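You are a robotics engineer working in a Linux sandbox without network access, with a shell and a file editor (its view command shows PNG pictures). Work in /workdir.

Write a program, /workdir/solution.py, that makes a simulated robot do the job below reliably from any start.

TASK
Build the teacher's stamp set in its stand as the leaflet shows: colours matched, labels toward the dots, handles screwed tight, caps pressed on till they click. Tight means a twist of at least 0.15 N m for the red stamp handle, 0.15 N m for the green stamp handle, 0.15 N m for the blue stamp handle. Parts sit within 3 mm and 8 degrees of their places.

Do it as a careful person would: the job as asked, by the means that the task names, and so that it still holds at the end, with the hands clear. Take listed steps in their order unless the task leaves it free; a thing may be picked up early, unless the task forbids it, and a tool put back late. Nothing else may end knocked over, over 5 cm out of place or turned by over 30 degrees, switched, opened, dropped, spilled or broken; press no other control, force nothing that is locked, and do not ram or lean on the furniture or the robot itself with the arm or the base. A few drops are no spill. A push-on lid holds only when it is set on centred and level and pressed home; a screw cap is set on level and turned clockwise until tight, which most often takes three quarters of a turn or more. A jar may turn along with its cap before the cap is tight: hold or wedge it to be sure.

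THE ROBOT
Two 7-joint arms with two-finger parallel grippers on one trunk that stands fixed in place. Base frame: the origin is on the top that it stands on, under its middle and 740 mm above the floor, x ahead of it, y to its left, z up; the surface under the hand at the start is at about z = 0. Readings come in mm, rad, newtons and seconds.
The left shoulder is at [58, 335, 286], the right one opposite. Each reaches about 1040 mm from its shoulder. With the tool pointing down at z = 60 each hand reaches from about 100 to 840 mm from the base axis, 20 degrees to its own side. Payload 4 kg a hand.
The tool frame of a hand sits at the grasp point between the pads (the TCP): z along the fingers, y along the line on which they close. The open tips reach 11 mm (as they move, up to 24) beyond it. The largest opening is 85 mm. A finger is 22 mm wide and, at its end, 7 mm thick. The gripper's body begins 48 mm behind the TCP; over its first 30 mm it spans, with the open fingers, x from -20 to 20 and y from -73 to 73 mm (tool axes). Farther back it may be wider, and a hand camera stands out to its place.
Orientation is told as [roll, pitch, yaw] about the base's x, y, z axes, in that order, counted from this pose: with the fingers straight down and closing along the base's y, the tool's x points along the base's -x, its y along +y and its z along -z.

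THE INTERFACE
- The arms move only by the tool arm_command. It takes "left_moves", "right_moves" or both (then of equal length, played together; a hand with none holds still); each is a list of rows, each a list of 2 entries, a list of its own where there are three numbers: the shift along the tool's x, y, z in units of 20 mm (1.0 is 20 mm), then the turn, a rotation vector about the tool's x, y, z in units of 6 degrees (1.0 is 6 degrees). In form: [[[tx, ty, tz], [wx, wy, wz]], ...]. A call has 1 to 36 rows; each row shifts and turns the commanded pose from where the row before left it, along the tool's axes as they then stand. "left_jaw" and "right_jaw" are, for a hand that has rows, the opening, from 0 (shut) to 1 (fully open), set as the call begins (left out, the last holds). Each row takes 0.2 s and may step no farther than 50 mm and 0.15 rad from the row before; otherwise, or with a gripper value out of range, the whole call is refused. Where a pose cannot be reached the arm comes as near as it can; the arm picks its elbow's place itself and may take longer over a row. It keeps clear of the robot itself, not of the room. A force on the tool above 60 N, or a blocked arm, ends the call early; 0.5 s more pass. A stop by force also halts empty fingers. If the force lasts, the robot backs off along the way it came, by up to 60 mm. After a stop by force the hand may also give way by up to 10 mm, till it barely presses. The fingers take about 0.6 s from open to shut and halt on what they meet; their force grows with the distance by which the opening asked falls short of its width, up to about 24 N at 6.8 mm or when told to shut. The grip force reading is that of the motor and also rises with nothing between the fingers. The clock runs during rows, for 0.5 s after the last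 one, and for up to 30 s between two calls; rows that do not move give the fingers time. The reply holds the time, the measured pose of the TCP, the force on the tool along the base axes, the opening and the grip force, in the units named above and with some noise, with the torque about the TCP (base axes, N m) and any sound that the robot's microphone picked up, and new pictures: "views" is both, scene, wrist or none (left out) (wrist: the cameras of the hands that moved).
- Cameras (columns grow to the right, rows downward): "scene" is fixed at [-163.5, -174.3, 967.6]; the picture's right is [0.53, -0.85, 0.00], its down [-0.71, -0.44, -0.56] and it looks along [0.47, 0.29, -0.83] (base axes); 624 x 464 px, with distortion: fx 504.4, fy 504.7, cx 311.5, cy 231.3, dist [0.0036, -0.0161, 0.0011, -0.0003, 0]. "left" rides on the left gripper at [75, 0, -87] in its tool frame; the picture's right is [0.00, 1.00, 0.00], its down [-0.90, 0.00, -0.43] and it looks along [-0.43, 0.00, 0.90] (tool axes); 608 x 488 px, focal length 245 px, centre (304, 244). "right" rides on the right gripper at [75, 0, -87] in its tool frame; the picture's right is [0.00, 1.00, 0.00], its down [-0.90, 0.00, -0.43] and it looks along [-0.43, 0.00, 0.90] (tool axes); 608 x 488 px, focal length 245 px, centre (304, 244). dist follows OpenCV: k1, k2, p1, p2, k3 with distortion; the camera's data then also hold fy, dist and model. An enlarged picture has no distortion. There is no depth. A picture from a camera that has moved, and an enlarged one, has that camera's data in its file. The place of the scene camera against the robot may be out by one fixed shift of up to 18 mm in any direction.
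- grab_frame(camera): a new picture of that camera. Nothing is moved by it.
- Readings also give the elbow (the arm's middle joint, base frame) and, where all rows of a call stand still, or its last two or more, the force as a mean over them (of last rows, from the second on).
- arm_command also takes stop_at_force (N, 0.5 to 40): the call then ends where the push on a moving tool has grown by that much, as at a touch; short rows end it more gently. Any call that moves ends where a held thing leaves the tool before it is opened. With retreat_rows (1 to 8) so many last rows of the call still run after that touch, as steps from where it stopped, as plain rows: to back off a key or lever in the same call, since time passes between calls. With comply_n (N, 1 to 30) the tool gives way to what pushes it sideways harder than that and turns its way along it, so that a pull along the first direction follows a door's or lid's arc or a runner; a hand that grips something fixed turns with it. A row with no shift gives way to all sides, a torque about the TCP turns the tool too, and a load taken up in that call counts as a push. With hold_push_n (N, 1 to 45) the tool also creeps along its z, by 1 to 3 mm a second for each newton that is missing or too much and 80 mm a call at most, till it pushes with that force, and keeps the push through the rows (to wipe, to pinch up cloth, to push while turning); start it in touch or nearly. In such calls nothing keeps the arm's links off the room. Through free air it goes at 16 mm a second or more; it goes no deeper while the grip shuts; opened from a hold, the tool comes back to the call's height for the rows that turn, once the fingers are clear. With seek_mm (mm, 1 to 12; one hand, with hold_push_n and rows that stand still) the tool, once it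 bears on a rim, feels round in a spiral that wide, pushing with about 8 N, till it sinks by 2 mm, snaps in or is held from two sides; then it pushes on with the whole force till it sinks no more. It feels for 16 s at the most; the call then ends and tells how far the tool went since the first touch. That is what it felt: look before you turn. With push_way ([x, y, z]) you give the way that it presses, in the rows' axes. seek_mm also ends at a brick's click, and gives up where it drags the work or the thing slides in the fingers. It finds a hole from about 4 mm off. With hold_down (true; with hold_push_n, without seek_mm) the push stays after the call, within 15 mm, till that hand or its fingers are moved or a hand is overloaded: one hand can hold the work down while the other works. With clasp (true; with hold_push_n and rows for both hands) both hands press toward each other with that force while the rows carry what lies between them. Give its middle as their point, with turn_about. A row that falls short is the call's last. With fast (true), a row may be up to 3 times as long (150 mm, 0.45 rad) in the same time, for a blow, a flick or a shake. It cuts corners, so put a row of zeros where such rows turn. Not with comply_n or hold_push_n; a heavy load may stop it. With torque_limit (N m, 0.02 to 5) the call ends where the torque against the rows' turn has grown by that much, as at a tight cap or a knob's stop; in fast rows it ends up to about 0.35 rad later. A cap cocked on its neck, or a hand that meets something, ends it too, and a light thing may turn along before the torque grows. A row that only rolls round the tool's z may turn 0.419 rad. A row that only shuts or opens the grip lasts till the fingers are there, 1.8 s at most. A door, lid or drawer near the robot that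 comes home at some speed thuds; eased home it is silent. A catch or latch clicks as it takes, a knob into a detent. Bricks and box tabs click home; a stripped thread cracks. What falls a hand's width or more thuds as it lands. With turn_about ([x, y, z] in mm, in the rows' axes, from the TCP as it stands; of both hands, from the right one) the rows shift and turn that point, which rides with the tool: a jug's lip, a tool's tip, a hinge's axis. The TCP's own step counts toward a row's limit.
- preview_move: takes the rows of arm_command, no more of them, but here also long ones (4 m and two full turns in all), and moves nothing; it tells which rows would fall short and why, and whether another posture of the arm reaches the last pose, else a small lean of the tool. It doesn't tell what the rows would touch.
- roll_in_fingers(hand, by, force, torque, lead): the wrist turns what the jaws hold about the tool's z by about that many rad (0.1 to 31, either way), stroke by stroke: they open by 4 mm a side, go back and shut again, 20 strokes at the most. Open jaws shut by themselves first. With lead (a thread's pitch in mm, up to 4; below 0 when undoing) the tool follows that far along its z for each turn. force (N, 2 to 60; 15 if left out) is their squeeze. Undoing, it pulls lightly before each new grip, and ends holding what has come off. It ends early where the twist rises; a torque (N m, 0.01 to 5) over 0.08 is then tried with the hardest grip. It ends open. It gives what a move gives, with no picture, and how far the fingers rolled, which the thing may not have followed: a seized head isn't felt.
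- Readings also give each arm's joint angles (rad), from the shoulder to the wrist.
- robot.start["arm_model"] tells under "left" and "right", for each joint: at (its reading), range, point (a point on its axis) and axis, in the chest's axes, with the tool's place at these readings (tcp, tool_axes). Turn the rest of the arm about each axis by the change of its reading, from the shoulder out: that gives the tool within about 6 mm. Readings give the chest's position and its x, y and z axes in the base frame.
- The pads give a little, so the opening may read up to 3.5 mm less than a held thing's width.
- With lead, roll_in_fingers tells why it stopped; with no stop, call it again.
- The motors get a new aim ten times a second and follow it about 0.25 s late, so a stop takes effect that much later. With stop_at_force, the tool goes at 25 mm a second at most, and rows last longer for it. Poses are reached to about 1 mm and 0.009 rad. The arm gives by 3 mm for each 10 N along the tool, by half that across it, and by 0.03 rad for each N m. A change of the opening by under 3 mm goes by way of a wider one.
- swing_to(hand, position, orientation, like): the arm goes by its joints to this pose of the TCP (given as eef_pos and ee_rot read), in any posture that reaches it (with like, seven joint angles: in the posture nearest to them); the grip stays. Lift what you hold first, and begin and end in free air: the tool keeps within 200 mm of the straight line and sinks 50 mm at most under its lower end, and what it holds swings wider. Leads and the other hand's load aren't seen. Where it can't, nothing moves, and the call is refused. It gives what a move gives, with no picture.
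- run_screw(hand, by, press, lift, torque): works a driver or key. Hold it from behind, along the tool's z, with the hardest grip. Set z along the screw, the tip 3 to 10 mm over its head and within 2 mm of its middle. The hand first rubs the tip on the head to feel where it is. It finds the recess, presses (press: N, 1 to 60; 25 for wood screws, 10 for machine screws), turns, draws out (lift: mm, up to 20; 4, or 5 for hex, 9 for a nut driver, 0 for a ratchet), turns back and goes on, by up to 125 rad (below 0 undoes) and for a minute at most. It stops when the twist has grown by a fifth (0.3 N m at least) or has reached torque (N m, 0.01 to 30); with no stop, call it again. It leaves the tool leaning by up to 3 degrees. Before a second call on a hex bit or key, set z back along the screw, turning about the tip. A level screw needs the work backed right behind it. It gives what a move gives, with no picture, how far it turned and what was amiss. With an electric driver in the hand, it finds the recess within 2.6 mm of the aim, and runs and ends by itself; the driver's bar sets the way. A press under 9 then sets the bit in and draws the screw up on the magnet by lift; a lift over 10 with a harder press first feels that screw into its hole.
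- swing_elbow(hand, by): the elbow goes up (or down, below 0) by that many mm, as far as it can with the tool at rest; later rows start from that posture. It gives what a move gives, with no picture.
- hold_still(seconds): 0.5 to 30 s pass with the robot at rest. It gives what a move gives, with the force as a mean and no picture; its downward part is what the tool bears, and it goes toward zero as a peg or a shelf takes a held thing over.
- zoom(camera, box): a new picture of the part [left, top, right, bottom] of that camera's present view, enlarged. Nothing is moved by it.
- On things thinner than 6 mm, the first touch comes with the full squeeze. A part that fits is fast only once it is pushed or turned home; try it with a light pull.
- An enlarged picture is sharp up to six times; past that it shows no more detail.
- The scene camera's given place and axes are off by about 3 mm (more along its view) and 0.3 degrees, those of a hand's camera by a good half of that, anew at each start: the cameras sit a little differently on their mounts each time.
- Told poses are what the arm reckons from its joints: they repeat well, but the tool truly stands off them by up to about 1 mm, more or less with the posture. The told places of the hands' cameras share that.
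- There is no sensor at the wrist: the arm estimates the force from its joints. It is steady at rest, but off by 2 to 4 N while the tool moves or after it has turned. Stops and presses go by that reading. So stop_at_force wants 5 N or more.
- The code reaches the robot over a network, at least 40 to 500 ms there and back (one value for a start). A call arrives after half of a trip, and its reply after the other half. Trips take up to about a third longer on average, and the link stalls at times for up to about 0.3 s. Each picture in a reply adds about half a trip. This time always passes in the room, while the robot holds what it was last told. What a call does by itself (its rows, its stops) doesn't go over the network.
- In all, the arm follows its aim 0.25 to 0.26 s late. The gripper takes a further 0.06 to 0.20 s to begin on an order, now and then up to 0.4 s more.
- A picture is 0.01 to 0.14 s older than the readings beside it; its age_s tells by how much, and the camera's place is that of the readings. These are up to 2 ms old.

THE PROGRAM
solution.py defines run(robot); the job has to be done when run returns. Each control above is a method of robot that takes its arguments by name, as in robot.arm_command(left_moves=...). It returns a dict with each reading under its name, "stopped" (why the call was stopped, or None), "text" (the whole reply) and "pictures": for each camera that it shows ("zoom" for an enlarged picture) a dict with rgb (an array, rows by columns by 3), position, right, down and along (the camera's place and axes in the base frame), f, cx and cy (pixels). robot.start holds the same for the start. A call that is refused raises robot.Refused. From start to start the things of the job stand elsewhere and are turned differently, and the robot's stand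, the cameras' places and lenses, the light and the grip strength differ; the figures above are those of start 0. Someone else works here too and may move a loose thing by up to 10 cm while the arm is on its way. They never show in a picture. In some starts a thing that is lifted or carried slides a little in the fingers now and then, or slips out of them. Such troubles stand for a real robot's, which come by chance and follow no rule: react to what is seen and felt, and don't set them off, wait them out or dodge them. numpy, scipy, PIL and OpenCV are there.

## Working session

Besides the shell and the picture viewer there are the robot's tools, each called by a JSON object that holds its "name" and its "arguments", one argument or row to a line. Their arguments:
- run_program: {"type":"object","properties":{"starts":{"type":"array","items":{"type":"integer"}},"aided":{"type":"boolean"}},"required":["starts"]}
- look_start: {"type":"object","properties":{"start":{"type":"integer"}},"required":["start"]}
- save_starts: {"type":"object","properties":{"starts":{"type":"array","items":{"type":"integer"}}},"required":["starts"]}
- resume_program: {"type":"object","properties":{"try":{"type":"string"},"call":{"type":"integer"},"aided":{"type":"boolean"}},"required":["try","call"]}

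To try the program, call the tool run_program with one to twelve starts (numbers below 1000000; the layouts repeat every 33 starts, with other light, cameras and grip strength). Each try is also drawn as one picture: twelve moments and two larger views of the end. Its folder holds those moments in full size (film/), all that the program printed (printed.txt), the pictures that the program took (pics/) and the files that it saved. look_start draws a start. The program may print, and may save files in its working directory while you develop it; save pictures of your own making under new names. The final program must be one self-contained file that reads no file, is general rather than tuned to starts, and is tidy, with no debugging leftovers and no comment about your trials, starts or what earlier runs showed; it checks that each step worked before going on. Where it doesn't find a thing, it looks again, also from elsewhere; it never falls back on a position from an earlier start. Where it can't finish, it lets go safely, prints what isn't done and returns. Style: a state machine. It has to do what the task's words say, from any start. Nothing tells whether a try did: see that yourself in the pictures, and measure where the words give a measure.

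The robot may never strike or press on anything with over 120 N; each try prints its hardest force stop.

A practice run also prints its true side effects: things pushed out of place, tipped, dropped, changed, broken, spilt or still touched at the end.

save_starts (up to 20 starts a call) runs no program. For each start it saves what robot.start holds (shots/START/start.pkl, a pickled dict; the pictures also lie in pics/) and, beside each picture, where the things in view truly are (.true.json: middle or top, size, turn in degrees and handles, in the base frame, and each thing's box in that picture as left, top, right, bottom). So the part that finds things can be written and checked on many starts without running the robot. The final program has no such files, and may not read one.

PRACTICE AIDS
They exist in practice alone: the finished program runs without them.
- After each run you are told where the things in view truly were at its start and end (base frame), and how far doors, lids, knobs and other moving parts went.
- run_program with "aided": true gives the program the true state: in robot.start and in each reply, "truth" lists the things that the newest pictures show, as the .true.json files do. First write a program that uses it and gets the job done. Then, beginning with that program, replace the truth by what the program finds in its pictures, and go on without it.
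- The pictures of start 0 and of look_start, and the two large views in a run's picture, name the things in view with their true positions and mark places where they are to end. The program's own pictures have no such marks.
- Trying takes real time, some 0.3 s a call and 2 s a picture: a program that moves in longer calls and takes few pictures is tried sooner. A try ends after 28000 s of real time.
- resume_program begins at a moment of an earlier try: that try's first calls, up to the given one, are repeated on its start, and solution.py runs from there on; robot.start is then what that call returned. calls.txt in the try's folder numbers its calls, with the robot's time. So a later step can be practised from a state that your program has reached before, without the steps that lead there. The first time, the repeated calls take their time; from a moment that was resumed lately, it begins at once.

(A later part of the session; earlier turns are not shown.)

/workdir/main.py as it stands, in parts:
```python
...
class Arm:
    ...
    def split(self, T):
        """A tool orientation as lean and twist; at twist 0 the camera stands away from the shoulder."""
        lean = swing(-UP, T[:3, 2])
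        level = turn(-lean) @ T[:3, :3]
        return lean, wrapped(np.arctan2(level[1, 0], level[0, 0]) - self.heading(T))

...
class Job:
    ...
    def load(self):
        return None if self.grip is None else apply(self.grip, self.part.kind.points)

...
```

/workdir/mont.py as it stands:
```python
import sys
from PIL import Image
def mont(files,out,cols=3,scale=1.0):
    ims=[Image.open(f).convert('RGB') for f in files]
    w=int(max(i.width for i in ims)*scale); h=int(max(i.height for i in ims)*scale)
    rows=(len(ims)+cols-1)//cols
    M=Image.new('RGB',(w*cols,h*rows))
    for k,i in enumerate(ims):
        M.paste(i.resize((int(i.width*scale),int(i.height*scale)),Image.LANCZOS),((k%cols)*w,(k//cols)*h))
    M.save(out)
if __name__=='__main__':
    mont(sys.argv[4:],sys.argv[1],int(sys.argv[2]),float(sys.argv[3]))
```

{"name": "run_program", "arguments": {
  "starts": [121071,412754,898981,796310,518685,632147,542356,290091,33227,900843,714960,778609]
}}

```text
start 121071: the program ran to its end; ended at 1513 s after 773 calls; force stops 0; side effects: none; picture: runs/026_start121071/film.png
truly, at the start (base frame, mm): stamp stand middle [230.0, 135.0, 15.0], turned -90.0 degrees; red stamp die middle [108.0, -74.0, 21.0], turned -18.0 degrees; red stamp mount middle [123.0, 7.0, 10.0], turned -27.0 degrees; green stamp die middle [167.0, -105.0, 25.0], turned -90.0 degrees; green stamp mount middle [235.0, -16.0, 10.0], turned 3.0 degrees; blue stamp die middle [181.0, -188.0, 25.0], turned -176.0 degrees; blue stamp mount middle [315.0, -207.0, 14.0], turned 19.0 degrees; small ink pad middle [231.0, 263.0, 19.0], turned 114.0 degrees; red stamp handle middle [309.0, 487.0, 26.0], turned 68.0 degrees; red picture cap middle [138.0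, 291.0, 6.0], turned -147.0 degrees; green stamp handle middle [156.0, 499.0, 26.0], turned 79.0 degrees; green picture cap middle [97.0, 81.0, 6.0], turned 98.0 degrees; blue stamp handle middle [361.0, 298.0, 26.0], turned -1.0 degrees; blue picture cap middle [122.0, 415.0, 6.0], turned 125.0 degrees; stamp set leaflet middle [500.0, 137.0, 133.0], turned -89.0 degrees; handle board middle [250.0, 350.0, 10.0], turned -90.0 degrees
truly, at the end (base frame, mm): stamp stand middle [233.0, 129.0, 15.0], turned -91.0 degrees; red stamp mount middle [285.0, 171.0, 43.0], turned -90.0 degrees; green stamp mount middle [284.0, 87.0, 43.0], turned -91.0 degrees; blue stamp mount middle [202.0, 171.0, 43.0], turned -91.0 degrees; small ink pad middle [192.0, 89.0, 33.0], turned 89.0 degrees; red stamp handle middle [285.0, 170.0, 79.0], turned -33.0 degrees; red picture cap middle [285.0, 170.0, 105.0], turned -116.0 degrees; green stamp handle middle [284.0, 87.0, 79.0], turned 173.0 degrees; green picture cap middle [284.0, 87.0, 105.0], turned 129.0 degrees; blue stamp handle middle [201.0, 172.0, 79.0], turned 65.0 degrees; blue picture cap middle [201.0, 172.0, 105.0], turned 56.0 degrees; blue printed t-shirt middle [315.0, -387.0, 37.0], its own corners (two of the hem, then the upper outer ends) [[235.0, -395.0, 6.0], [308.0, -379.0, 5.0], [361.0, -487.0, 5.0], [259.0, -317.0, 5.0]], the middle of its top edge [407.0, -411.0, 6.0], 20% lying open; shirt tub middle [320.0, -400.0, 45.0], turned -90.0 degrees; handle board middle [250.0, 350.0, 10.0], turned -90.0 degrees
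truly, parts that move: yellow gift box left side turns from 90 (shut) to 0 (open) degrees: 0 at the start, 0 to 0 on the way, 0 at the end; yellow gift box left back ear turns from 90 (shut) to 0 (open) degrees: 0 at the start, 0 to 0 on the way, 0 at the end; yellow gift box left lid wing turns from 90 (shut) to 0 (open) degrees: 0 at the start, 0 to 0 on the way, 0 at the end; yellow gift box left front ear turns from 90 (shut) to 0 (open) degrees: -0 at the start, -0 to -0 on the way, -0 at the end
The stamp set is built.

start 412754: the program ran to its end; ended at 1481 s after 752 calls; force stops 0; side effects: none; picture: runs/026_start412754/film.png
truly, at the start (base frame, mm): stamp stand middle [413.0, 69.0, 15.0], turned 170.0 degrees; red stamp die middle [579.0, 138.0, 21.0], turned -167.0 degrees; red stamp mount middle [606.0, -126.0, 10.0], turned -5.0 degrees; green stamp die middle [781.0, -106.0, 21.0], turned -8.0 degrees; green stamp mount middle [725.0, -33.0, 14.0], turned 3.0 degrees; blue stamp die middle [757.0, 132.0, 25.0], turned -134.0 degrees; blue stamp mount middle [571.0, 36.0, 10.0], turned 146.0 degrees; small ink pad middle [222.0, -78.0, 11.0], turned -176.0 degrees; red stamp handle middle [519.0, -104.0, 26.0], turned -56.0 degrees; red picture cap middle [136.0, 264.0, 6.0], turned -51.0 degrees; green stamp handle middle [336.0, -100.0, 26.0], turned 70.0 degrees; green picture cap middle [271.0, 91.0, 14.0], turned 54.0 degrees; blue stamp handle middle [108.0, 107.0, 34.0], turned 78.0 degrees; blue picture cap middle [271.0, 155.0, 10.0], turned -40.0 degrees; stamp set leaflet middle [416.0, 295.0, 133.0], turned 1.0 degrees; handle board middle [200.0, 50.0, 10.0], turned 0.0 degrees
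truly, at the end (base frame, mm): stamp stand middle [412.0, 71.0, 15.0], turned 171.0 degrees; red stamp mount middle [444.0, 14.0, 43.0], turned 171.0 degrees; green stamp mount middle [361.0, 27.0, 43.0], turned 171.0 degrees; blue stamp mount middle [457.0, 97.0, 43.0], turned 172.0 degrees; small ink pad middle [377.0, 118.0, 33.0], turned -99.0 degrees; red stamp handle middle [444.0, 14.0, 79.0], turned 19.0 degrees; red picture cap middle [444.0, 14.0, 105.0], turned -57.0 degrees; green stamp handle middle [361.0, 27.0, 79.0], turned -11.0 degrees; green picture cap middle [361.0, 27.0, 105.0], turned 11.0 degrees; blue stamp handle middle [458.0, 96.0, 79.0], turned 85.0 degrees; blue picture cap middle [458.0, 96.0, 105.0], turned 35.0 degrees; stamp set leaflet middle [416.0, 295.0, 133.0], turned 1.0 degrees
truly, parts that move: copier power switch turns from 0 (shut) to 50 (open) degrees: 50 at the start, 50 to 50 on the way, 50 at the end
The stamp set is built.

start 898981: the program ran to its end; ended at 1358 s after 670 calls; force stops 0; side effects: none; picture: runs/026_start898981/film.png
truly, at the start (base frame, mm): stamp stand middle [428.0, -45.0, 15.0], turned 166.0 degrees; red stamp die middle [585.0, 67.0, 21.0], turned -16.0 degrees; red stamp mount middle [764.0, 229.0, 10.0], turned -44.0 degrees; green stamp die middle [770.0, 67.0, 25.0], turned 156.0 degrees; green stamp mount middle [694.0, -1.0, 14.0], turned -141.0 degrees; blue stamp die middle [677.0, 76.0, 25.0], turned -132.0 degrees; blue stamp mount middle [804.0, -172.0, 10.0], turned -9.0 degrees; small ink pad middle [164.0, -33.0, 19.0], turned -179.0 degrees; red stamp handle middle [477.0, 151.0, 26.0], turned 152.0 degrees; red picture cap middle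 [282.0, 53.0, 14.0], turned -53.0 degrees; green stamp handle middle [157.0, 138.0, 34.0], turned -112.0 degrees; green picture cap middle [179.0, 266.0, 6.0], turned -79.0 degrees; blue stamp handle middle [240.0, -121.0, 26.0], turned 42.0 degrees; blue picture cap middle [109.0, 16.0, 14.0], turned 59.0 degrees; stamp set leaflet middle [448.0, 294.0, 133.0], turned 0.0 degrees; handle board middle [200.0, 50.0, 10.0], turned 0.0 degrees
truly, at the end (base frame, mm): stamp stand middle [426.0, -44.0, 15.0], turned 165.0 degrees; red stamp mount middle [452.0, -105.0, 43.0], turned 166.0 degrees; green stamp mount middle [370.0, -84.0, 43.0], turned 165.0 degrees; blue stamp mount middle [473.0, -25.0, 43.0], turned 165.0 degrees; small ink pad middle [396.0, 6.0, 33.0], turned -105.0 degrees; red stamp handle middle [452.0, -105.0, 79.0], turned 12.0 degrees; red picture cap middle [452.0, -105.0, 105.0], turned -116.0 degrees; green stamp handle middle [371.0, -84.0, 79.0], turned 123.0 degrees; green picture cap middle [371.0, -84.0, 105.0], turned -41.0 degrees; blue stamp handle middle [474.0, -24.0, 79.0], turned 18.0 degrees; blue picture cap middle [474.0, -24.0, 105.0], turned 43.0 degrees; stamp set leaflet middle [448.0, 294.0, 133.0], turned 0.0 degrees
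truly, parts that move: copier power switch turns from 0 (shut) to 50 (open) degrees: 50 at the start, 50 to 50 on the way, 50 at the end
The stamp set is built.

start 796310: the program ran to its end; ended at 1521 s after 793 calls; force stops 0; side effects: none; picture: runs/026_start796310/film.png
truly, at the start (base frame, mm): stamp stand middle [152.0, -110.0, 15.0], turned -7.0 degrees; red stamp die middle [155.0, -261.0, 21.0], turned 147.0 degrees; green stamp die middle [223.0, -269.0, 21.0], turned 164.0 degrees; green stamp mount middle [174.0, -402.0, 14.0], turned -119.0 degrees; blue stamp die middle [446.0, -428.0, 21.0], turned 177.0 degrees; blue stamp mount middle [248.0, -423.0, 14.0], turned 128.0 degrees; small ink pad middle [228.0, 252.0, 11.0], turned 84.0 degrees; red stamp handle middle [447.0, 178.0, 26.0], turned 66.0 degrees; red picture cap middle [363.0, 45.0, 6.0], turned 50.0 degrees; green stamp handle middle [280.0, 52.0, 34.0], turned -166.0 degrees; green picture cap middle [165.0, 178.0, 14.0], turned 8.0 degrees; blue stamp handle middle [284.0, 143.0, 34.0], turned 4.0 degrees; blue picture cap middle [86.0, 19.0, 6.0], turned 116.0 degrees; stamp set leaflet middle [490.0, -140.0, 133.0], turned -90.0 degrees; handle board middle [250.0, 100.0, 10.0], turned -90.0 degrees; blue printed t-shirt middle [316.0, -637.0, 37.0], its own corners (two of the hem, then the upper outer ends) [[235.0, -645.0, 6.0], [308.0, -628.0, 5.0], [361.0, -737.0, 5.0], [259.0, -567.0, 5.0]], the middle of its top edge [407.0, -661.0, 6.0], 20% lying open
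truly, at the end (base frame, mm): stamp stand middle [152.0, -107.0, 15.0], turned -8.0 degrees; red stamp mount middle [118.0, -50.0, 43.0], turned -8.0 degrees; green stamp mount middle [201.0, -62.0, 43.0], turned -8.0 degrees; blue stamp mount middle [106.0, -134.0, 43.0], turned -7.0 degrees; small ink pad middle [188.0, -152.0, 33.0], turned 172.0 degrees; red stamp handle middle [118.0, -50.0, 79.0], turned -3.0 degrees; red picture cap middle [118.0, -50.0, 105.0], turned -49.0 degrees; green stamp handle middle [201.0, -61.0, 79.0], turned 136.0 degrees; green picture cap middle [201.0, -61.0, 105.0], turned -2.0 degrees; blue stamp handle middle [107.0, -134.0, 79.0], turned -145.0 degrees; blue picture cap middle [107.0, -134.0, 105.0], turned 74.0 degrees; stamp set leaflet middle [490.0, -140.0, 133.0], turned -90.0 degrees; die tray middle [255.0, -415.0, 6.0], turned 0.0 degrees
truly, parts that move: copier power switch turns from 0 (shut) to 50 (open) degrees: 50 at the start, 50 to 50 on the way, 50 at the end
The stamp set is built.

start 518685: the program ran to its end; ended at 2084 s after 933 calls; force stops 0; side effects: none; picture: runs/026_start518685/film.png
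truly, at the start (base frame, mm): stamp stand middle [516.0, 18.0, 15.0], turned -3.0 degrees; red stamp die middle [687.0, 49.0, 25.0], turned 123.0 degrees; red stamp mount middle [854.0, -103.0, 10.0], turned -67.0 degrees; green stamp die middle [702.0, -158.0, 21.0], turned 22.0 degrees; green stamp mount middle [751.0, -27.0, 14.0], turned 90.0 degrees; blue stamp die middle [675.0, -27.0, 25.0], turned 90.0 degrees; blue stamp mount middle [757.0, 75.0, 14.0], turned 106.0 degrees; small ink pad middle [272.0, 2.0, 19.0], turned -137.0 degrees; red stamp handle middle [98.0, -56.0, 26.0], turned 54.0 degrees; red picture cap middle [342.0, 89.0, 6.0], turned 58.0 degrees; green stamp handle middle [373.0, 12.0, 26.0], turned 57.0 degrees; green picture cap middle [482.0, -201.0, 6.0], turned -90.0 degrees; blue stamp handle middle [33.0, 149.0, 26.0], turned -179.0 degrees; blue picture cap middle [222.0, -120.0, 6.0], turned -171.0 degrees; stamp set leaflet middle [420.0, 295.0, 133.0], turned 0.0 degrees; handle board middle [200.0, 50.0, 10.0], turned 0.0 degrees
truly, at the end (base frame, mm): stamp stand middle [515.0, 18.0, 15.0], turned -3.0 degrees; red stamp mount middle [477.0, 73.0, 43.0], turned -3.0 degrees; green stamp mount middle [560.0, 68.0, 43.0], turned -3.0 degrees; blue stamp mount middle [471.0, -12.0, 43.0], turned -2.0 degrees; small ink pad middle [555.0, -24.0, 33.0], turned 177.0 degrees; red stamp handle middle [476.0, 73.0, 79.0], turned 23.0 degrees; red picture cap middle [476.0, 73.0, 105.0], turned 76.0 degrees; green stamp handle middle [560.0, 68.0, 79.0], turned -41.0 degrees; green picture cap middle [560.0, 68.0, 105.0], turned -71.0 degrees; blue stamp handle middle [472.0, -12.0, 79.0], turned 97.0 degrees; blue picture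 cap middle [472.0, -12.0, 105.0], turned -100.0 degrees; stamp set leaflet middle [420.0, 295.0, 133.0], turned 0.0 degrees
truly, parts that move: copier power switch turns from 0 (shut) to 50 (open) degrees: 50 at the start, 50 to 50 on the way, 50 at the end
The stamp set is built.

start 632147: the program ran to its end; ended at 1262 s after 678 calls; force stops 0; side effects: none; picture: runs/026_start632147/film.png
truly, at the start (base frame, mm): stamp stand middle [415.0, 30.0, 15.0], turned 0.0 degrees; red stamp die middle [713.0, 102.0, 25.0], turned 40.0 degrees; red stamp mount middle [686.0, -23.0, 14.0], turned 26.0 degrees; green stamp die middle [767.0, -24.0, 25.0], turned -29.0 degrees; green stamp mount middle [769.0, -126.0, 10.0], turned -91.0 degrees; blue stamp die middle [606.0, -202.0, 21.0], turned 116.0 degrees; blue stamp mount middle [570.0, 33.0, 10.0], turned -121.0 degrees; small ink pad middle [194.0, 143.0, 19.0], turned -109.0 degrees; red stamp handle middle [178.0, -12.0, 34.0], turned -43.0 degrees; red picture cap middle [164.0, -67.0, 6.0], turned 53.0 degrees; green stamp handle middle [500.0, 153.0, 26.0], turned -17.0 degrees; green picture cap middle [264.0, -2.0, 14.0], turned -75.0 degrees; blue stamp handle middle [106.0, 231.0, 26.0], turned -131.0 degrees; blue picture cap middle [262.0, -51.0, 12.0], turned 67.0 degrees; stamp set leaflet middle [383.0, 290.0, 133.0], turned 0.0 degrees; die tray middle [715.0, 55.0, 6.0], turned 90.0 degrees
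truly, at the end (base frame, mm): stamp stand middle [413.0, 28.0, 15.0], turned -1.0 degrees; red stamp mount middle [371.0, 81.0, 43.0], turned -1.0 degrees; green stamp mount middle [455.0, 79.0, 43.0], turned 0.0 degrees; blue stamp mount middle [370.0, -3.0, 43.0], turned 0.0 degrees; small ink pad middle [455.0, -12.0, 33.0], turned 179.0 degrees; red stamp handle middle [372.0, 81.0, 79.0], turned 34.0 degrees; red picture cap middle [372.0, 81.0, 105.0], turned 104.0 degrees; green stamp handle middle [455.0, 80.0, 79.0], turned -92.0 degrees; green picture cap middle [455.0, 80.0, 105.0], turned -146.0 degrees; blue stamp handle middle [370.0, -3.0, 79.0], turned -98.0 degrees; blue picture cap middle [370.0, -3.0, 105.0], turned 115.0 degrees; stamp set leaflet middle [383.0, 290.0, 133.0], turned 0.0 degrees
truly, parts that move: copier power switch turns from 0 (shut) to 50 (open) degrees: 50 at the start, 50 to 50 on the way, 50 at the end
The stamp set is built.

start 542356: the program ran to its end; ended at 754 s after 484 calls; force stops 0; side effects: none; picture: runs/026_start542356/film.png
truly, at the start (base frame, mm): stamp stand middle [324.0, 125.0, 15.0], turned 91.0 degrees; red stamp die middle [295.0, -220.0, 25.0], turned -84.0 degrees; red stamp mount middle [404.0, -188.0, 14.0], turned 100.0 degrees; green stamp die middle [184.0, -222.0, 21.0], turned 154.0 degrees; green stamp mount middle [122.0, -65.0, 10.0], turned -69.0 degrees; blue stamp die middle [428.0, -116.0, 25.0], turned -69.0 degrees; blue stamp mount middle [437.0, -21.0, 10.0], turned -43.0 degrees; small ink pad middle [274.0, 369.0, 19.0], turned 121.0 degrees; red stamp handle middle [472.0, 250.0, 16.0], turned 112.0 degrees; red picture cap middle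 [197.0, 307.0, 6.0], turned 89.0 degrees; green stamp handle middle [377.0, 254.0, 34.0], turned 45.0 degrees; green picture cap middle [444.0, 313.0, 11.0], turned 127.0 degrees; blue stamp handle middle [527.0, 468.0, 26.0], turned -61.0 degrees; blue picture cap middle [142.0, 161.0, 6.0], turned -124.0 degrees; stamp set leaflet middle [590.0, 110.0, 133.0], turned -90.0 degrees; handle board middle [338.0, 337.0, 10.0], turned -81.0 degrees
truly, at the end (base frame, mm): stamp stand middle [324.0, 125.0, 15.0], turned 90.0 degrees; red stamp die middle [295.0, -220.0, 25.0], turned -84.0 degrees; red stamp mount middle [404.0, -188.0, 14.0], turned 100.0 degrees; green stamp die middle [81.0, -27.0, 21.0], turned 125.0 degrees; green stamp mount middle [122.0, -65.0, 10.0], turned -69.0 degrees; blue stamp die middle [357.0, 83.0, 43.0], turned 91.0 degrees; blue stamp mount middle [437.0, -21.0, 10.0], turned -43.0 degrees; small ink pad middle [274.0, 369.0, 19.0], turned 121.0 degrees; red stamp handle middle [472.0, 250.0, 16.0], turned 112.0 degrees; red picture cap middle [197.0, 307.0, 6.0], turned 89.0 degrees; green stamp handle middle [377.0, 254.0, 34.0], turned 45.0 degrees; green picture cap middle [444.0, 313.0, 11.0], turned 127.0 degrees; blue stamp handle middle [527.0, 468.0, 26.0], turned -61.0 degrees; blue picture cap middle [142.0, 161.0, 6.0], turned -124.0 degrees; blue printed t-shirt middle [415.0, -387.0, 37.0], its own corners (two of the hem, then the upper outer ends) [[335.0, -395.0, 6.0], [408.0, -378.0, 5.0], [461.0, -487.0, 5.0], [359.0, -317.0, 5.0]], the middle of its top edge [507.0, -411.0, 6.0], 20% lying open; shirt tub middle [420.0, -400.0, 45.0], turned -90.0 degrees
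Not done: the green die is not in its place; the red die is not in its place; the blue mount is not in its place; the green mount is not in its place; the red mount is not in its place; the blue handle is not in its place; the green handle is not in its place; the red handle is not in its place; the blue cap is not in its place; the green cap is not in its place; the red cap is not in its place; the ink pad is not in its place.

start 290091: the program ran to its end; ended at 1544 s after 729 calls; force stops 0; side effects: none; picture: runs/026_start290091/film.png
truly, at the start (base frame, mm): stamp stand middle [415.0, 30.0, 15.0], turned 0.0 degrees; red stamp die middle [815.0, -45.0, 21.0], turned 90.0 degrees; red stamp mount middle [756.0, -94.0, 10.0], turned 174.0 degrees; green stamp die middle [485.0, 156.0, 21.0], turned -36.0 degrees; green stamp mount middle [750.0, 234.0, 10.0], turned -6.0 degrees; blue stamp die middle [690.0, 122.0, 25.0], turned 164.0 degrees; blue stamp mount middle [588.0, 15.0, 10.0], turned -109.0 degrees; small ink pad middle [226.0, -126.0, 11.0], turned -11.0 degrees; red stamp handle middle [605.0, -170.0, 26.0], turned 80.0 degrees; red picture cap middle [342.0, -177.0, 6.0], turned 18.0 degrees; green stamp handle middle [147.0, 23.0, 34.0], turned -124.0 degrees; green picture cap middle [207.0, 58.0, 14.0], turned -97.0 degrees; blue stamp handle middle [551.0, 93.0, 26.0], turned -83.0 degrees; blue picture cap middle [294.0, -22.0, 14.0], turned -77.0 degrees; stamp set leaflet middle [430.0, 302.0, 133.0], turned 1.0 degrees; die tray middle [715.0, 55.0, 6.0], turned 90.0 degrees
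truly, at the end (base frame, mm): stamp stand middle [415.0, 29.0, 15.0], turned 0.0 degrees; red stamp mount middle [371.0, 80.0, 43.0], turned 0.0 degrees; green stamp mount middle [456.0, 81.0, 43.0], turned 1.0 degrees; blue stamp mount middle [372.0, -4.0, 43.0], turned 1.0 degrees; small ink pad middle [457.0, -10.0, 33.0], turned 1.0 degrees; red stamp handle middle [372.0, 80.0, 79.0], turned 163.0 degrees; red picture cap middle [372.0, 80.0, 105.0], turned 127.0 degrees; green stamp handle middle [456.0, 81.0, 79.0], turned -165.0 degrees; green picture cap middle [456.0, 81.0, 105.0], turned -97.0 degrees; blue stamp handle middle [373.0, -4.0, 79.0], turned -90.0 degrees; blue picture cap middle [373.0, -4.0, 105.0], turned -79.0 degrees; stamp set leaflet middle [430.0, 302.0, 133.0], turned 1.0 degrees
truly, parts that move: copier power switch turns from 0 (shut) to 50 (open) degrees: 50 at the start, 50 to 50 on the way, 50 at the end
The stamp set is built.

start 33227: the program ran to its end; ended at 1565 s after 734 calls; force stops 0; side effects: none; picture: runs/026_start33227/film.png
truly, at the start (base frame, mm): stamp stand middle [230.0, 185.0, 15.0], turned -90.0 degrees; red stamp die middle [108.0, -197.0, 21.0], turned -102.0 degrees; red stamp mount middle [238.0, -1.0, 10.0], turned -92.0 degrees; green stamp die middle [317.0, 49.0, 21.0], turned 10.0 degrees; green stamp mount middle [6.0, -111.0, 10.0], turned 119.0 degrees; blue stamp die middle [267.0, -116.0, 25.0], turned 26.0 degrees; blue stamp mount middle [133.0, 35.0, 10.0], turned 93.0 degrees; small ink pad middle [167.0, 311.0, 19.0], turned 177.0 degrees; red stamp handle middle [358.0, 183.0, 26.0], turned -125.0 degrees; red picture cap middle [360.0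, 243.0, 6.0], turned -43.0 degrees; green stamp handle middle [196.0, 477.0, 34.0], turned -159.0 degrees; green picture cap middle [237.0, 571.0, 6.0], turned -37.0 degrees; blue stamp handle middle [467.0, 411.0, 26.0], turned -169.0 degrees; blue picture cap middle [320.0, 576.0, 6.0], turned -131.0 degrees; stamp set leaflet middle [499.0, 149.0, 133.0], turned -91.0 degrees; copier power switch middle [758.0, 460.0, 185.0], turned to 50.0 degrees (shut 0.0, open 50.0)
truly, at the end (base frame, mm): stamp stand middle [232.0, 182.0, 15.0], turned -90.0 degrees; red stamp mount middle [285.0, 223.0, 43.0], turned -91.0 degrees; green stamp mount middle [283.0, 139.0, 43.0], turned -90.0 degrees; blue stamp mount middle [201.0, 224.0, 43.0], turned -90.0 degrees; small ink pad middle [191.0, 141.0, 33.0], turned -90.0 degrees; red stamp handle middle [285.0, 223.0, 79.0], turned 141.0 degrees; red picture cap middle [285.0, 223.0, 105.0], turned -130.0 degrees; green stamp handle middle [284.0, 139.0, 79.0], turned 61.0 degrees; green picture cap middle [284.0, 139.0, 105.0], turned -69.0 degrees; blue stamp handle middle [201.0, 224.0, 79.0], turned -146.0 degrees; blue picture cap middle [201.0, 224.0, 105.0], turned 121.0 degrees; blue printed t-shirt middle [315.0, -337.0, 37.0], its own corners (two of the hem, then the upper outer ends) [[235.0, -345.0, 6.0], [308.0, -328.0, 5.0], [361.0, -437.0, 5.0], [259.0, -267.0, 5.0]], the middle of its top edge [407.0, -361.0, 6.0], 20% lying open; shirt tub middle [320.0, -350.0, 45.0], turned -90.0 degrees; copier power switch middle [758.0, 460.0, 185.0], turned to 50.0 degrees (shut 0.0, open 50.0); handle board middle [250.0, 400.0, 10.0], turned -90.0 degrees; die tray middle [255.0, -115.0, 6.0], turned 0.0 degrees
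truly, parts that move: copier power switch turns from 0 (shut) to 50 (open) degrees: 50 at the start, 50 to 50 on the way, 50 at the end
The stamp set is built.

start 900843: the program ran to its end; ended at 1206 s after 620 calls; force stops 0; side effects: none; picture: runs/026_start900843/film.png
truly, at the start (base frame, mm): stamp stand middle [415.0, 30.0, 15.0], turned 0.0 degrees; red stamp die middle [627.0, -171.0, 21.0], turned 71.0 degrees; red stamp mount middle [715.0, 102.0, 14.0], turned 90.0 degrees; green stamp die middle [540.0, 68.0, 21.0], turned 179.0 degrees; green stamp mount middle [584.0, 157.0, 10.0], turned 8.0 degrees; blue stamp die middle [802.0, -182.0, 21.0], turned 39.0 degrees; blue stamp mount middle [672.0, -98.0, 10.0], turned 158.0 degrees; small ink pad middle [168.0, -119.0, 11.0], turned 147.0 degrees; red stamp handle middle [32.0, 166.0, 26.0], turned 143.0 degrees; red picture cap middle [203.0, 129.0, 14.0], turned 70.0 degrees; green stamp handle middle [240.0, -113.0, 26.0], turned 82.0 degrees; green picture cap middle [553.0, -33.0, 6.0], turned 179.0 degrees; blue stamp handle middle [28.0, 84.0, 26.0], turned -148.0 degrees; blue picture cap middle [329.0, 163.0, 6.0], turned -19.0 degrees; stamp set leaflet middle [472.0, 297.0, 133.0], turned 1.0 degrees; handle board middle [200.0, 50.0, 10.0], turned 0.0 degrees
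truly, at the end (base frame, mm): stamp stand middle [414.0, 31.0, 15.0], turned 1.0 degrees; red stamp mount middle [373.0, 82.0, 43.0], turned 1.0 degrees; green stamp mount middle [455.0, 84.0, 43.0], turned 1.0 degrees; blue stamp mount middle [373.0, -2.0, 43.0], turned 2.0 degrees; small ink pad middle [456.0, -8.0, 33.0], turned -90.0 degrees; red stamp handle middle [372.0, 83.0, 79.0], turned 43.0 degrees; red picture cap middle [372.0, 83.0, 105.0], turned 42.0 degrees; green stamp handle middle [456.0, 84.0, 79.0], turned 95.0 degrees; green picture cap middle [456.0, 84.0, 105.0], turned 95.0 degrees; blue stamp handle middle [373.0, -2.0, 79.0], turned -179.0 degrees; blue picture cap middle [373.0, -2.0, 105.0], turned 26.0 degrees; stamp set leaflet middle [472.0, 297.0, 133.0], turned 1.0 degrees
truly, parts that move: copier power switch turns from 0 (shut) to 50 (open) degrees: 50 at the start, 50 to 50 on the way, 50 at the end
The stamp set is built.

start 714960: the program ran to its end; ended at 1381 s after 660 calls; force stops 0; side effects: none; picture: runs/026_start714960/film.png
truly, at the start (base frame, mm): stamp stand middle [204.0, 67.0, 15.0], turned -91.0 degrees; red stamp die middle [438.0, -214.0, 21.0], turned -77.0 degrees; red stamp mount middle [246.0, -240.0, 14.0], turned -130.0 degrees; green stamp die middle [147.0, -57.0, 21.0], turned 61.0 degrees; green stamp mount middle [173.0, -251.0, 14.0], turned 0.0 degrees; blue stamp die middle [34.0, -144.0, 21.0], turned 13.0 degrees; blue stamp mount middle [164.0, -189.0, 14.0], turned 164.0 degrees; small ink pad middle [276.0, 449.0, 11.0], turned 129.0 degrees; red stamp handle middle [35.0, 121.0, 26.0], turned 34.0 degrees; red picture cap middle [194.0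, 282.0, 14.0], turned 88.0 degrees; green stamp handle middle [148.0, 353.0, 34.0], turned -116.0 degrees; green picture cap middle [215.0, 360.0, 14.0], turned 131.0 degrees; blue stamp handle middle [257.0, 245.0, 34.0], turned -73.0 degrees; blue picture cap middle [431.0, 320.0, 6.0], turned 36.0 degrees; stamp set leaflet middle [490.0, 60.0, 133.0], turned -90.0 degrees; handle board middle [235.0, 283.0, 10.0], turned -95.0 degrees
truly, at the end (base frame, mm): stamp stand middle [200.0, 61.0, 15.0], turned -91.0 degrees; red stamp mount middle [251.0, 103.0, 43.0], turned -91.0 degrees; green stamp mount middle [251.0, 18.0, 43.0], turned -90.0 degrees; blue stamp mount middle [168.0, 104.0, 43.0], turned -90.0 degrees; small ink pad middle [159.0, 20.0, 33.0], turned 179.0 degrees; red stamp handle middle [252.0, 103.0, 79.0], turned -88.0 degrees; red picture cap middle [252.0, 103.0, 105.0], turned 129.0 degrees; green stamp handle middle [251.0, 19.0, 79.0], turned -73.0 degrees; green picture cap middle [251.0, 19.0, 105.0], turned 115.0 degrees; blue stamp handle middle [168.0, 103.0, 79.0], turned -128.0 degrees; blue picture cap middle [168.0, 103.0, 105.0], turned 74.0 degrees; copier power switch middle [758.0, 360.0, 185.0], turned to 50.0 degrees (shut 0.0, open 50.0); blue printed t-shirt middle [315.0, -437.0, 37.0], its own corners (two of the hem, then the upper outer ends) [[235.0, -445.0, 6.0], [308.0, -429.0, 5.0], [361.0, -537.0, 5.0], [259.0, -367.0, 5.0]], the middle of its top edge [407.0, -461.0, 6.0], 20% lying open; shirt tub middle [320.0, -450.0, 45.0], turned -90.0 degrees; stamp set leaflet middle [490.0, 60.0, 133.0], turned -90.0 degrees; handle board middle [235.0, 283.0, 10.0], turned -95.0 degrees
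truly, parts that move: copier power switch turns from 0 (shut) to 50 (open) degrees: 50 at the start, 50 to 50 on the way, 50 at the end
The stamp set is built.

start 778609: the program ran to its end; ended at 1324 s after 657 calls; force stops 0; side effects: none; picture: runs/026_start778609/film.png
truly, at the start (base frame, mm): stamp stand middle [310.0, 215.0, 15.0], turned 144.0 degrees; red stamp die middle [205.0, -64.0, 21.0], turned 66.0 degrees; red stamp mount middle [561.0, -13.0, 10.0], turned 3.0 degrees; green stamp die middle [441.0, -54.0, 25.0], turned -58.0 degrees; green stamp mount middle [283.0, 28.0, 14.0], turned 31.0 degrees; blue stamp die middle [173.0, 40.0, 21.0], turned -96.0 degrees; blue stamp mount middle [385.0, 43.0, 14.0], turned -11.0 degrees; small ink pad middle [316.0, 410.0, 19.0], turned -124.0 degrees; red stamp handle middle [223.0, 477.0, 26.0], turned -152.0 degrees; red picture cap middle [248.0, 419.0, 11.0], turned 32.0 degrees; green stamp handle middle [342.0, 678.0, 26.0], turned 177.0 degrees; green picture cap middle [519.0, 522.0, 6.0], turned 56.0 degrees; blue stamp handle middle [396.0, 666.0, 26.0], turned 102.0 degrees; blue picture cap middle [259.0, 560.0, 14.0], turned -89.0 degrees; die tray middle [355.0, -15.0, 6.0], turned 0.0 degrees; handle board middle [350.0, 500.0, 10.0], turned -90.0 degrees
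truly, at the end (base frame, mm): stamp stand middle [310.0, 214.0, 15.0], turned 144.0 degrees; red stamp mount middle [313.0, 148.0, 43.0], turned 145.0 degrees; green stamp mount middle [246.0, 197.0, 43.0], turned 144.0 degrees; blue stamp mount middle [362.0, 215.0, 43.0], turned 145.0 degrees; small ink pad middle [300.0, 271.0, 33.0], turned -126.0 degrees; red stamp handle middle [314.0, 148.0, 79.0], turned 179.0 degrees; red picture cap middle [314.0, 148.0, 105.0], turned 168.0 degrees; green stamp handle middle [246.0, 197.0, 79.0], turned 37.0 degrees; green picture cap middle [246.0, 197.0, 105.0], turned -77.0 degrees; blue stamp handle middle [363.0, 216.0, 79.0], turned 44.0 degrees; blue picture cap middle [363.0, 216.0, 105.0], turned 150.0 degrees; blue printed t-shirt middle [415.0, -237.0, 37.0], its own corners (two of the hem, then the upper outer ends) [[335.0, -245.0, 6.0], [408.0, -228.0, 5.0], [461.0, -337.0, 5.0], [359.0, -167.0, 5.0]], the middle of its top edge [507.0, -261.0, 6.0], 20% lying open; shirt tub middle [420.0, -250.0, 45.0], turned -90.0 degrees; handle board middle [350.0, 500.0, 10.0], turned -90.0 degrees
The stamp set is built.
```

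```bash
cd /workdir
cat > chk.py <<'E'
import numpy as np
def check(name,stand,red,green,blue,pad):
    x,y,a=stand; c,s=np.cos(np.radians(a)),np.sin(np.radians(a)); out=[]
    for (u,v),p,per in zip([(-42,52),(42,52),(-42,-32),(42,-40)],[red,green,blue,pad],[360,360,360,90]):
        out.append((np.hypot(x+c*u-s*v-p[0],y+s*u+c*v-p[1]),abs((p[2]-a+per/2)%per-per/2)))
    print(name,'worst mm %.1f deg %.0f'%tuple(np.max(out,axis=0)))
if __name__=='__main__':
  for r in [(121071,(233,129,-91),(285,171,-90),(284,87,-91),(202,171,-91),(192,89,89)),
(412754,(412,71,171),(444,14,171),(361,27,171),(457,97,172),(377,118,-99)),
(898981,(426,-44,165),(452,-105,166),(370,-84,165),(473,-25,165),(396,6,-105)),
(796310,(152,-107,-8),(118,-50,-8),(201,-62,-8),(106,-134,-7),(188,-152,172)),
(518685,(515,18,-3),(477,73,-3),(560,68,-3),(471,-12,-2),(555,-24,177)),
(632147,(413,28,-1),(371,81,-1),(455,79,0),(370,-3,0),(455,-12,179)),
(290091,(415,29,0),(371,80,0),(456,81,1),(372,-4,1),(457,-10,1)),
(33227,(232,182,-90),(285,223,-91),(283,139,-90),(201,224,-90),(191,141,-90)),
(900843,(414,31,1),(373,82,1),(455,84,1),(373,-2,2),(456,-8,-90)),
(714960,(200,61,-91),(251,103,-91),(251,18,-90),(168,104,-90),(159,20,179)),
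(778609,(310,214,144),(313,148,145),(246,197,144),(362,215,145),(300,271,-126))]: check(*r)
E
python chk.py; head -c 1500 runs/026_start542356/calls.txt; ls runs/026_start542356/pics | wc -l
```

```text
121071 worst mm 1.3 deg 1
412754 worst mm 1.8 deg 1
898981 worst mm 2.1 deg 1
796310 worst mm 1.2 deg 1
518685 worst mm 1.5 deg 1
632147 worst mm 1.0 deg 1
290091 worst mm 2.2 deg 1
33227 worst mm 1.4 deg 1
900843 worst mm 1.9 deg 1
714960 worst mm 2.0 deg 1
778609 worst mm 0.9 deg 1
1 1.2 s arm_command
2 2.0 s arm_command
3 2.1 s preview_move
4 7.8 s arm_command
5 7.9 s preview_move
6 9.1 s arm_command
7 11.4 s swing_elbow
8 12.6 s arm_command
9 13.5 s swing_elbow
10 14.7 s arm_command
11 17.1 s swing_elbow
12 21.5 s arm_command
13 28.7 s swing_to
14 28.8 s preview_move
15 32.4 s arm_command
16 32.6 s grab_frame
17 33.8 s arm_command
18 34.0 s grab_frame
19 35.2 s arm_command
20 35.3 s grab_frame
21 38.0 s preview_move
22 42.9 s arm_command
23 43.0 s grab_frame
24 44.3 s arm_command
25 44.4 s grab_frame
26 45.6 s arm_command
27 45.7 s grab_frame
28 48.5 s preview_move
29 51.2 s arm_command
30 51.3 s preview_move
31 55.0 s arm_command
32 55.1 s grab_frame
33 56.3 s arm_command
34 56.5 s grab_frame
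35 57.8 s arm_command
36 57.9 s grab_frame
37 60.4 s preview_move
38 65.3 s arm_command
39 65.4 s grab_frame
40 66.7 s arm_command
41 66.8 s grab_frame
42 68.0 s arm_command
43 68.2 s grab_frame
44 71.0 s preview_move
45 73.4 s arm_command
46 73.5 s preview_move
47 78.0 s arm_command
48 81.5 s preview_move
49 84.8 s arm_command
50 84.9 s grab_frame
51 85.1 s preview_move
52 88.1 s arm_command
53 88.2 s grab_frame
54 88.4 s preview_move
55 91.7 s arm_command
56 91.8 s grab_frame
57 92.0 s preview_move
58 94.2 s arm_command
59 97.2 s swing_elbow
60 98.8 s arm_command
61 99.0 s grab_frame
62 99.3 s preview_move
63 107.2 s arm_command
64 108.2 s arm_command
65 108.3 s preview_move
66 111.5 s arm_command
67 111.6 s grab_frame
68 111.8 s preview_move
69 114.9 s arm_co370
```

View /workdir/runs/026_start542356/film.png

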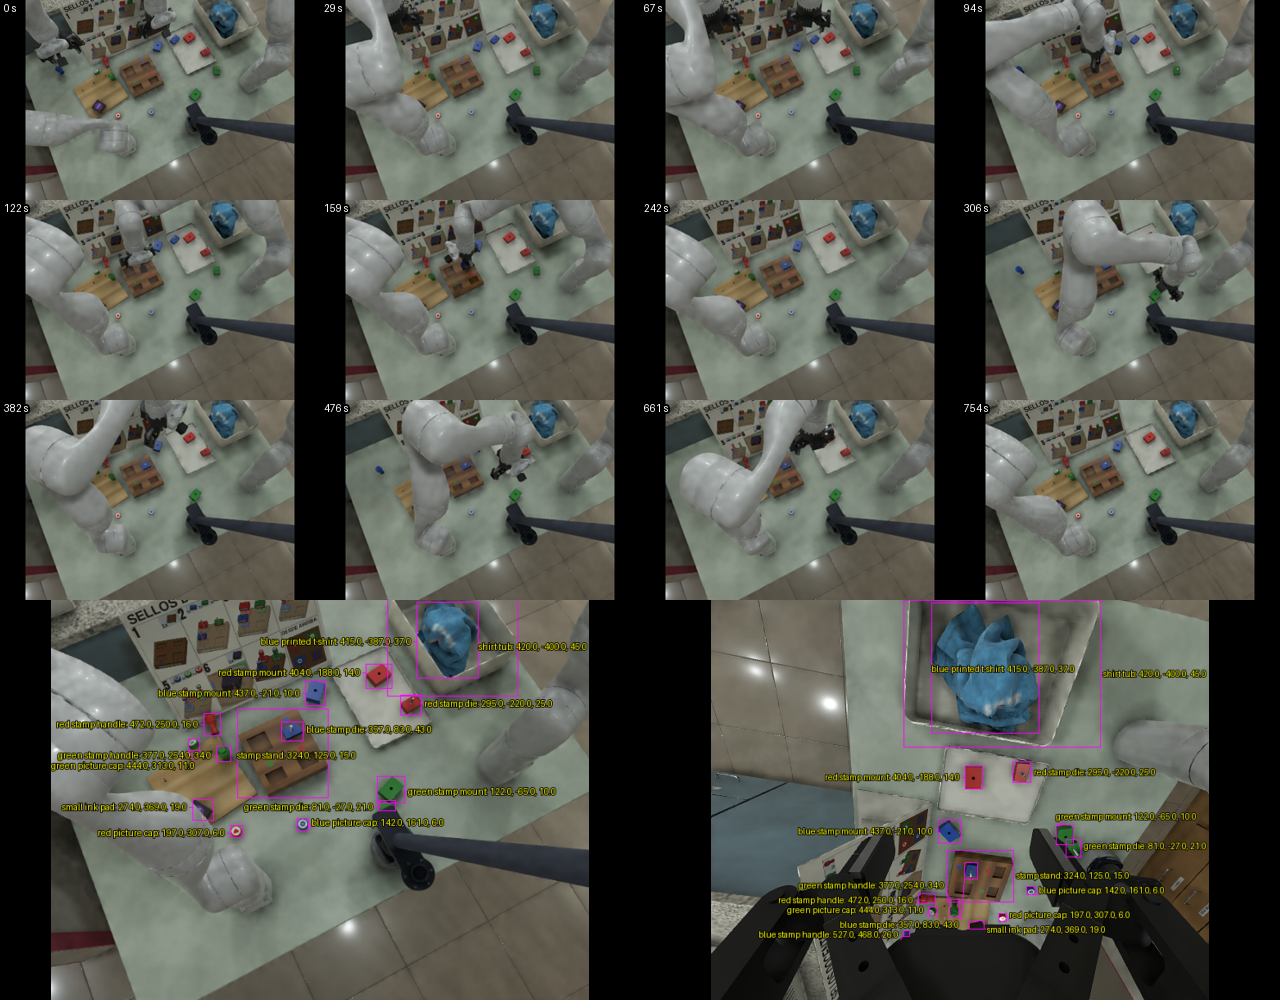

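```bash
cd /workdir; awk '$2>185 && $2<420 {printf "%s:%d:%s ", $1,$2,substr($4,1,4)}' runs/026_start542356/calls.txt; echo; cat pm.py; ls runs/026_start542356/pics | sed -n '60,110p' | tr '\n' ' '; cat runs/026_start542356/pics/040_*.json
```

```text
106:186:arm_ 107:186:grab 108:186:zoom 109:190:prev 110:196:arm_ 111:196:prev 112:204:arm_ 113:207:arm_ 114:207:zoom 115:208:arm_ 116:208:zoom 117:210:arm_ 118:210:zoom 119:216:arm_ 120:216:prev 121:220:arm_ 122:220:zoom 123:222:arm_ 124:224:arm_ 125:226:arm_ 126:226:prev 127:227:arm_ 128:227:zoom 129:228:prev 130:231:arm_ 131:231:prev 132:233:arm_ 133:235:prev 134:242:arm_ 135:242:prev 136:247:arm_ 137:247:zoom 138:248:arm_ 139:248:zoom 140:249:arm_ 141:249:zoom 142:250:grab 143:252:prev 144:255:arm_ 145:255:zoom 146:257:arm_ 147:257:zoom 148:258:arm_ 149:258:zoom 150:260:grab 151:264:prev 152:268:arm_ 153:268:zoom 154:269:arm_ 155:269:zoom 156:270:arm_ 157:270:zoom 158:272:grab 159:275:prev 160:281:arm_ 161:281:prev 162:289:arm_ 163:291:arm_ 164:291:zoom 165:292:arm_ 166:292:zoom 167:294:arm_ 168:294:zoom 169:295:grab 170:296:prev 171:299:arm_ 172:299:zoom 173:300:arm_ 174:300:zoom 175:301:arm_ 176:301:zoom 177:303:grab 178:305:prev 179:313:arm_ 180:314:arm_ 181:314:prev 182:318:arm_ 183:318:zoom 184:320:arm_ 185:320:zoom 186:321:arm_ 187:321:zoom 188:322:grab 189:325:prev 190:328:arm_ 191:328:zoom 192:329:arm_ 193:329:zoom 194:330:arm_ 195:331:zoom 196:332:grab 197:335:prev 198:338:arm_ 199:338:zoom 200:339:arm_ 201:340:zoom 202:341:arm_ 203:341:zoom 204:343:grab 205:346:prev 206:347:arm_ 207:347:zoom 208:349:arm_ 209:349:zoom 210:350:arm_ 211:350:zoom 212:352:grab 213:353:prev 214:355:arm_ 215:355:zoom 216:357:arm_ 217:357:zoom 218:358:arm_ 219:358:zoom 220:360:grab 221:360:prev 222:366:arm_ 223:366:prev 224:369:arm_ 225:369:grab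 226:370:arm_ 227:370:grab 228:371:arm_ 229:372:grab 230:374:prev 231:382:arm_ 232:382:grab 233:383:arm_ 234:383:grab 235:384:arm_ 236:385:grab 237:387:prev 238:395:arm_ 239:396:arm_ 240:396:prev 241:397:arm_ 242:397:grab 243:399:arm_ 244:399:grab 245:400:arm_ 246:400:grab 247:403:prev 248:411:arm_ 249:411:grab 250:412:arm_ 251:412:grab 252:413:arm_ 253:414:grab 254:416:prev 
"""pm.py RUN out cols scale CALL... : montage of the pictures taken at some calls"""
import pickle,glob,os,sys
from mont import mont
def picmap(d):
    calls=pickle.load(open(d+'/calls.pkl','rb'))
    files=sorted((f for f in glob.glob(d+'/pics/*.png') if not os.path.basename(f).startswith('000')),key=lambda f:int(os.path.basename(f).split('_')[0]))
    k=0;m={}
    for i,(n,kw,r) in enumerate(calls[1:],1):
        for key in r['pictures']: m[i]=files[k]; k+=1
    return m
if __name__=='__main__':
    m=picmap(sys.argv[1]); mont([m[int(c)] for c in sys.argv[5:]],sys.argv[2],int(sys.argv[3]),float(sys.argv[4]))
118_zoom.png 130_right.json 130_right.png 131_zoom.json 131_zoom.png 139_zoom.json 139_zoom.png 141_zoom.json 141_zoom.png 143_zoom.json 143_zoom.png 148_zoom.json 148_zoom.png 154_zoom.json 154_zoom.png 165_zoom.json 165_zoom.png 167_zoom.json 167_zoom.png 169_zoom.json 169_zoom.png 170_right.json 170_right.png 174_zoom.json 174_zoom.png 176_zoom.json 176_zoom.png 178_zoom.json 178_zoom.png 179_right.json 179_right.png 182_zoom.json 182_zoom.png 185_zoom.json 185_zoom.png 187_zoom.json 187_zoom.png 188_right.json 188_right.png 195_zoom.json 195_zoom.png 197_zoom.json 197_zoom.png 199_zoom.json 199_zoom.png 200_left.json 200_left.png 203_zoom.json 203_zoom.png 205_zoom.json 205_zoom.png {"position": [427.9, -226.3, 433.3], "right": [0.9846, 0.1747, 0.0017], "down": [0.1568, -0.8877, 0.4328], "along":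 [0.0772, -0.4259, -0.9014], "f": 244.8, "cx": 304.0, "cy": 244.0, "age_s": 0.046}
```

```bash
cd /workdir; cat > pm2.py <<'E'
"""pm2.py RUN out cols scale CALL... : montage by call number, from calls.txt"""
import glob,os,sys,json
from mont import mont
def picmap(d):
    files=sorted((f for f in glob.glob(d+'/pics/*.png') if not os.path.basename(f).startswith('000')),key=lambda f:int(os.path.basename(f).split('_')[0]))
    calls=[int(l.split()[0]) for l in open(d+'/calls.txt') if l.split()[-1] in('zoom','grab_frame')]
    assert len(calls)==len(files),(len(calls),len(files))
    return dict(zip(calls,files))
if __name__=='__main__':
    m=picmap(sys.argv[1]); fs=[m[int(c)] for c in sys.argv[5:]]; mont(fs,sys.argv[2],int(sys.argv[3]),float(sys.argv[4]))
    for c,f in zip(sys.argv[5:],fs): print(c,json.load(open(f[:-3]+'json'))['position'],end='; ')
E
python pm2.py runs/026_start542356 v/a.png 4 0.55 118 122 128 137 142 145 150 153 164 169 172 183 191 199 207 215
```

```text
118 [127.5, -225.1, 244.5]; 122 [252.4, -254.7, 185.4]; 128 [252.8, -255.6, 195.8]; 137 [259.0, 203.2, 241.6]; 142 [300.6, 150.1, 241.7]; 145 [373.2, 240.7, 286.1]; 150 [430.4, 275.1, 286.2]; 153 [122.0, -78.1, 248.6]; 164 [130.9, -85.2, 247.3]; 169 [139.7, -150.7, 248.4]; 172 [133.6, -81.3, 248.2]; 183 [258.2, 196.7, 241.3]; 191 [144.1, -76.1, 241.9]; 199 [114.4, -59.4, 245.6]; 207 [183.4, -58.6, 232.6]; 215 [159.9, -12.8, 237.2]; 
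```

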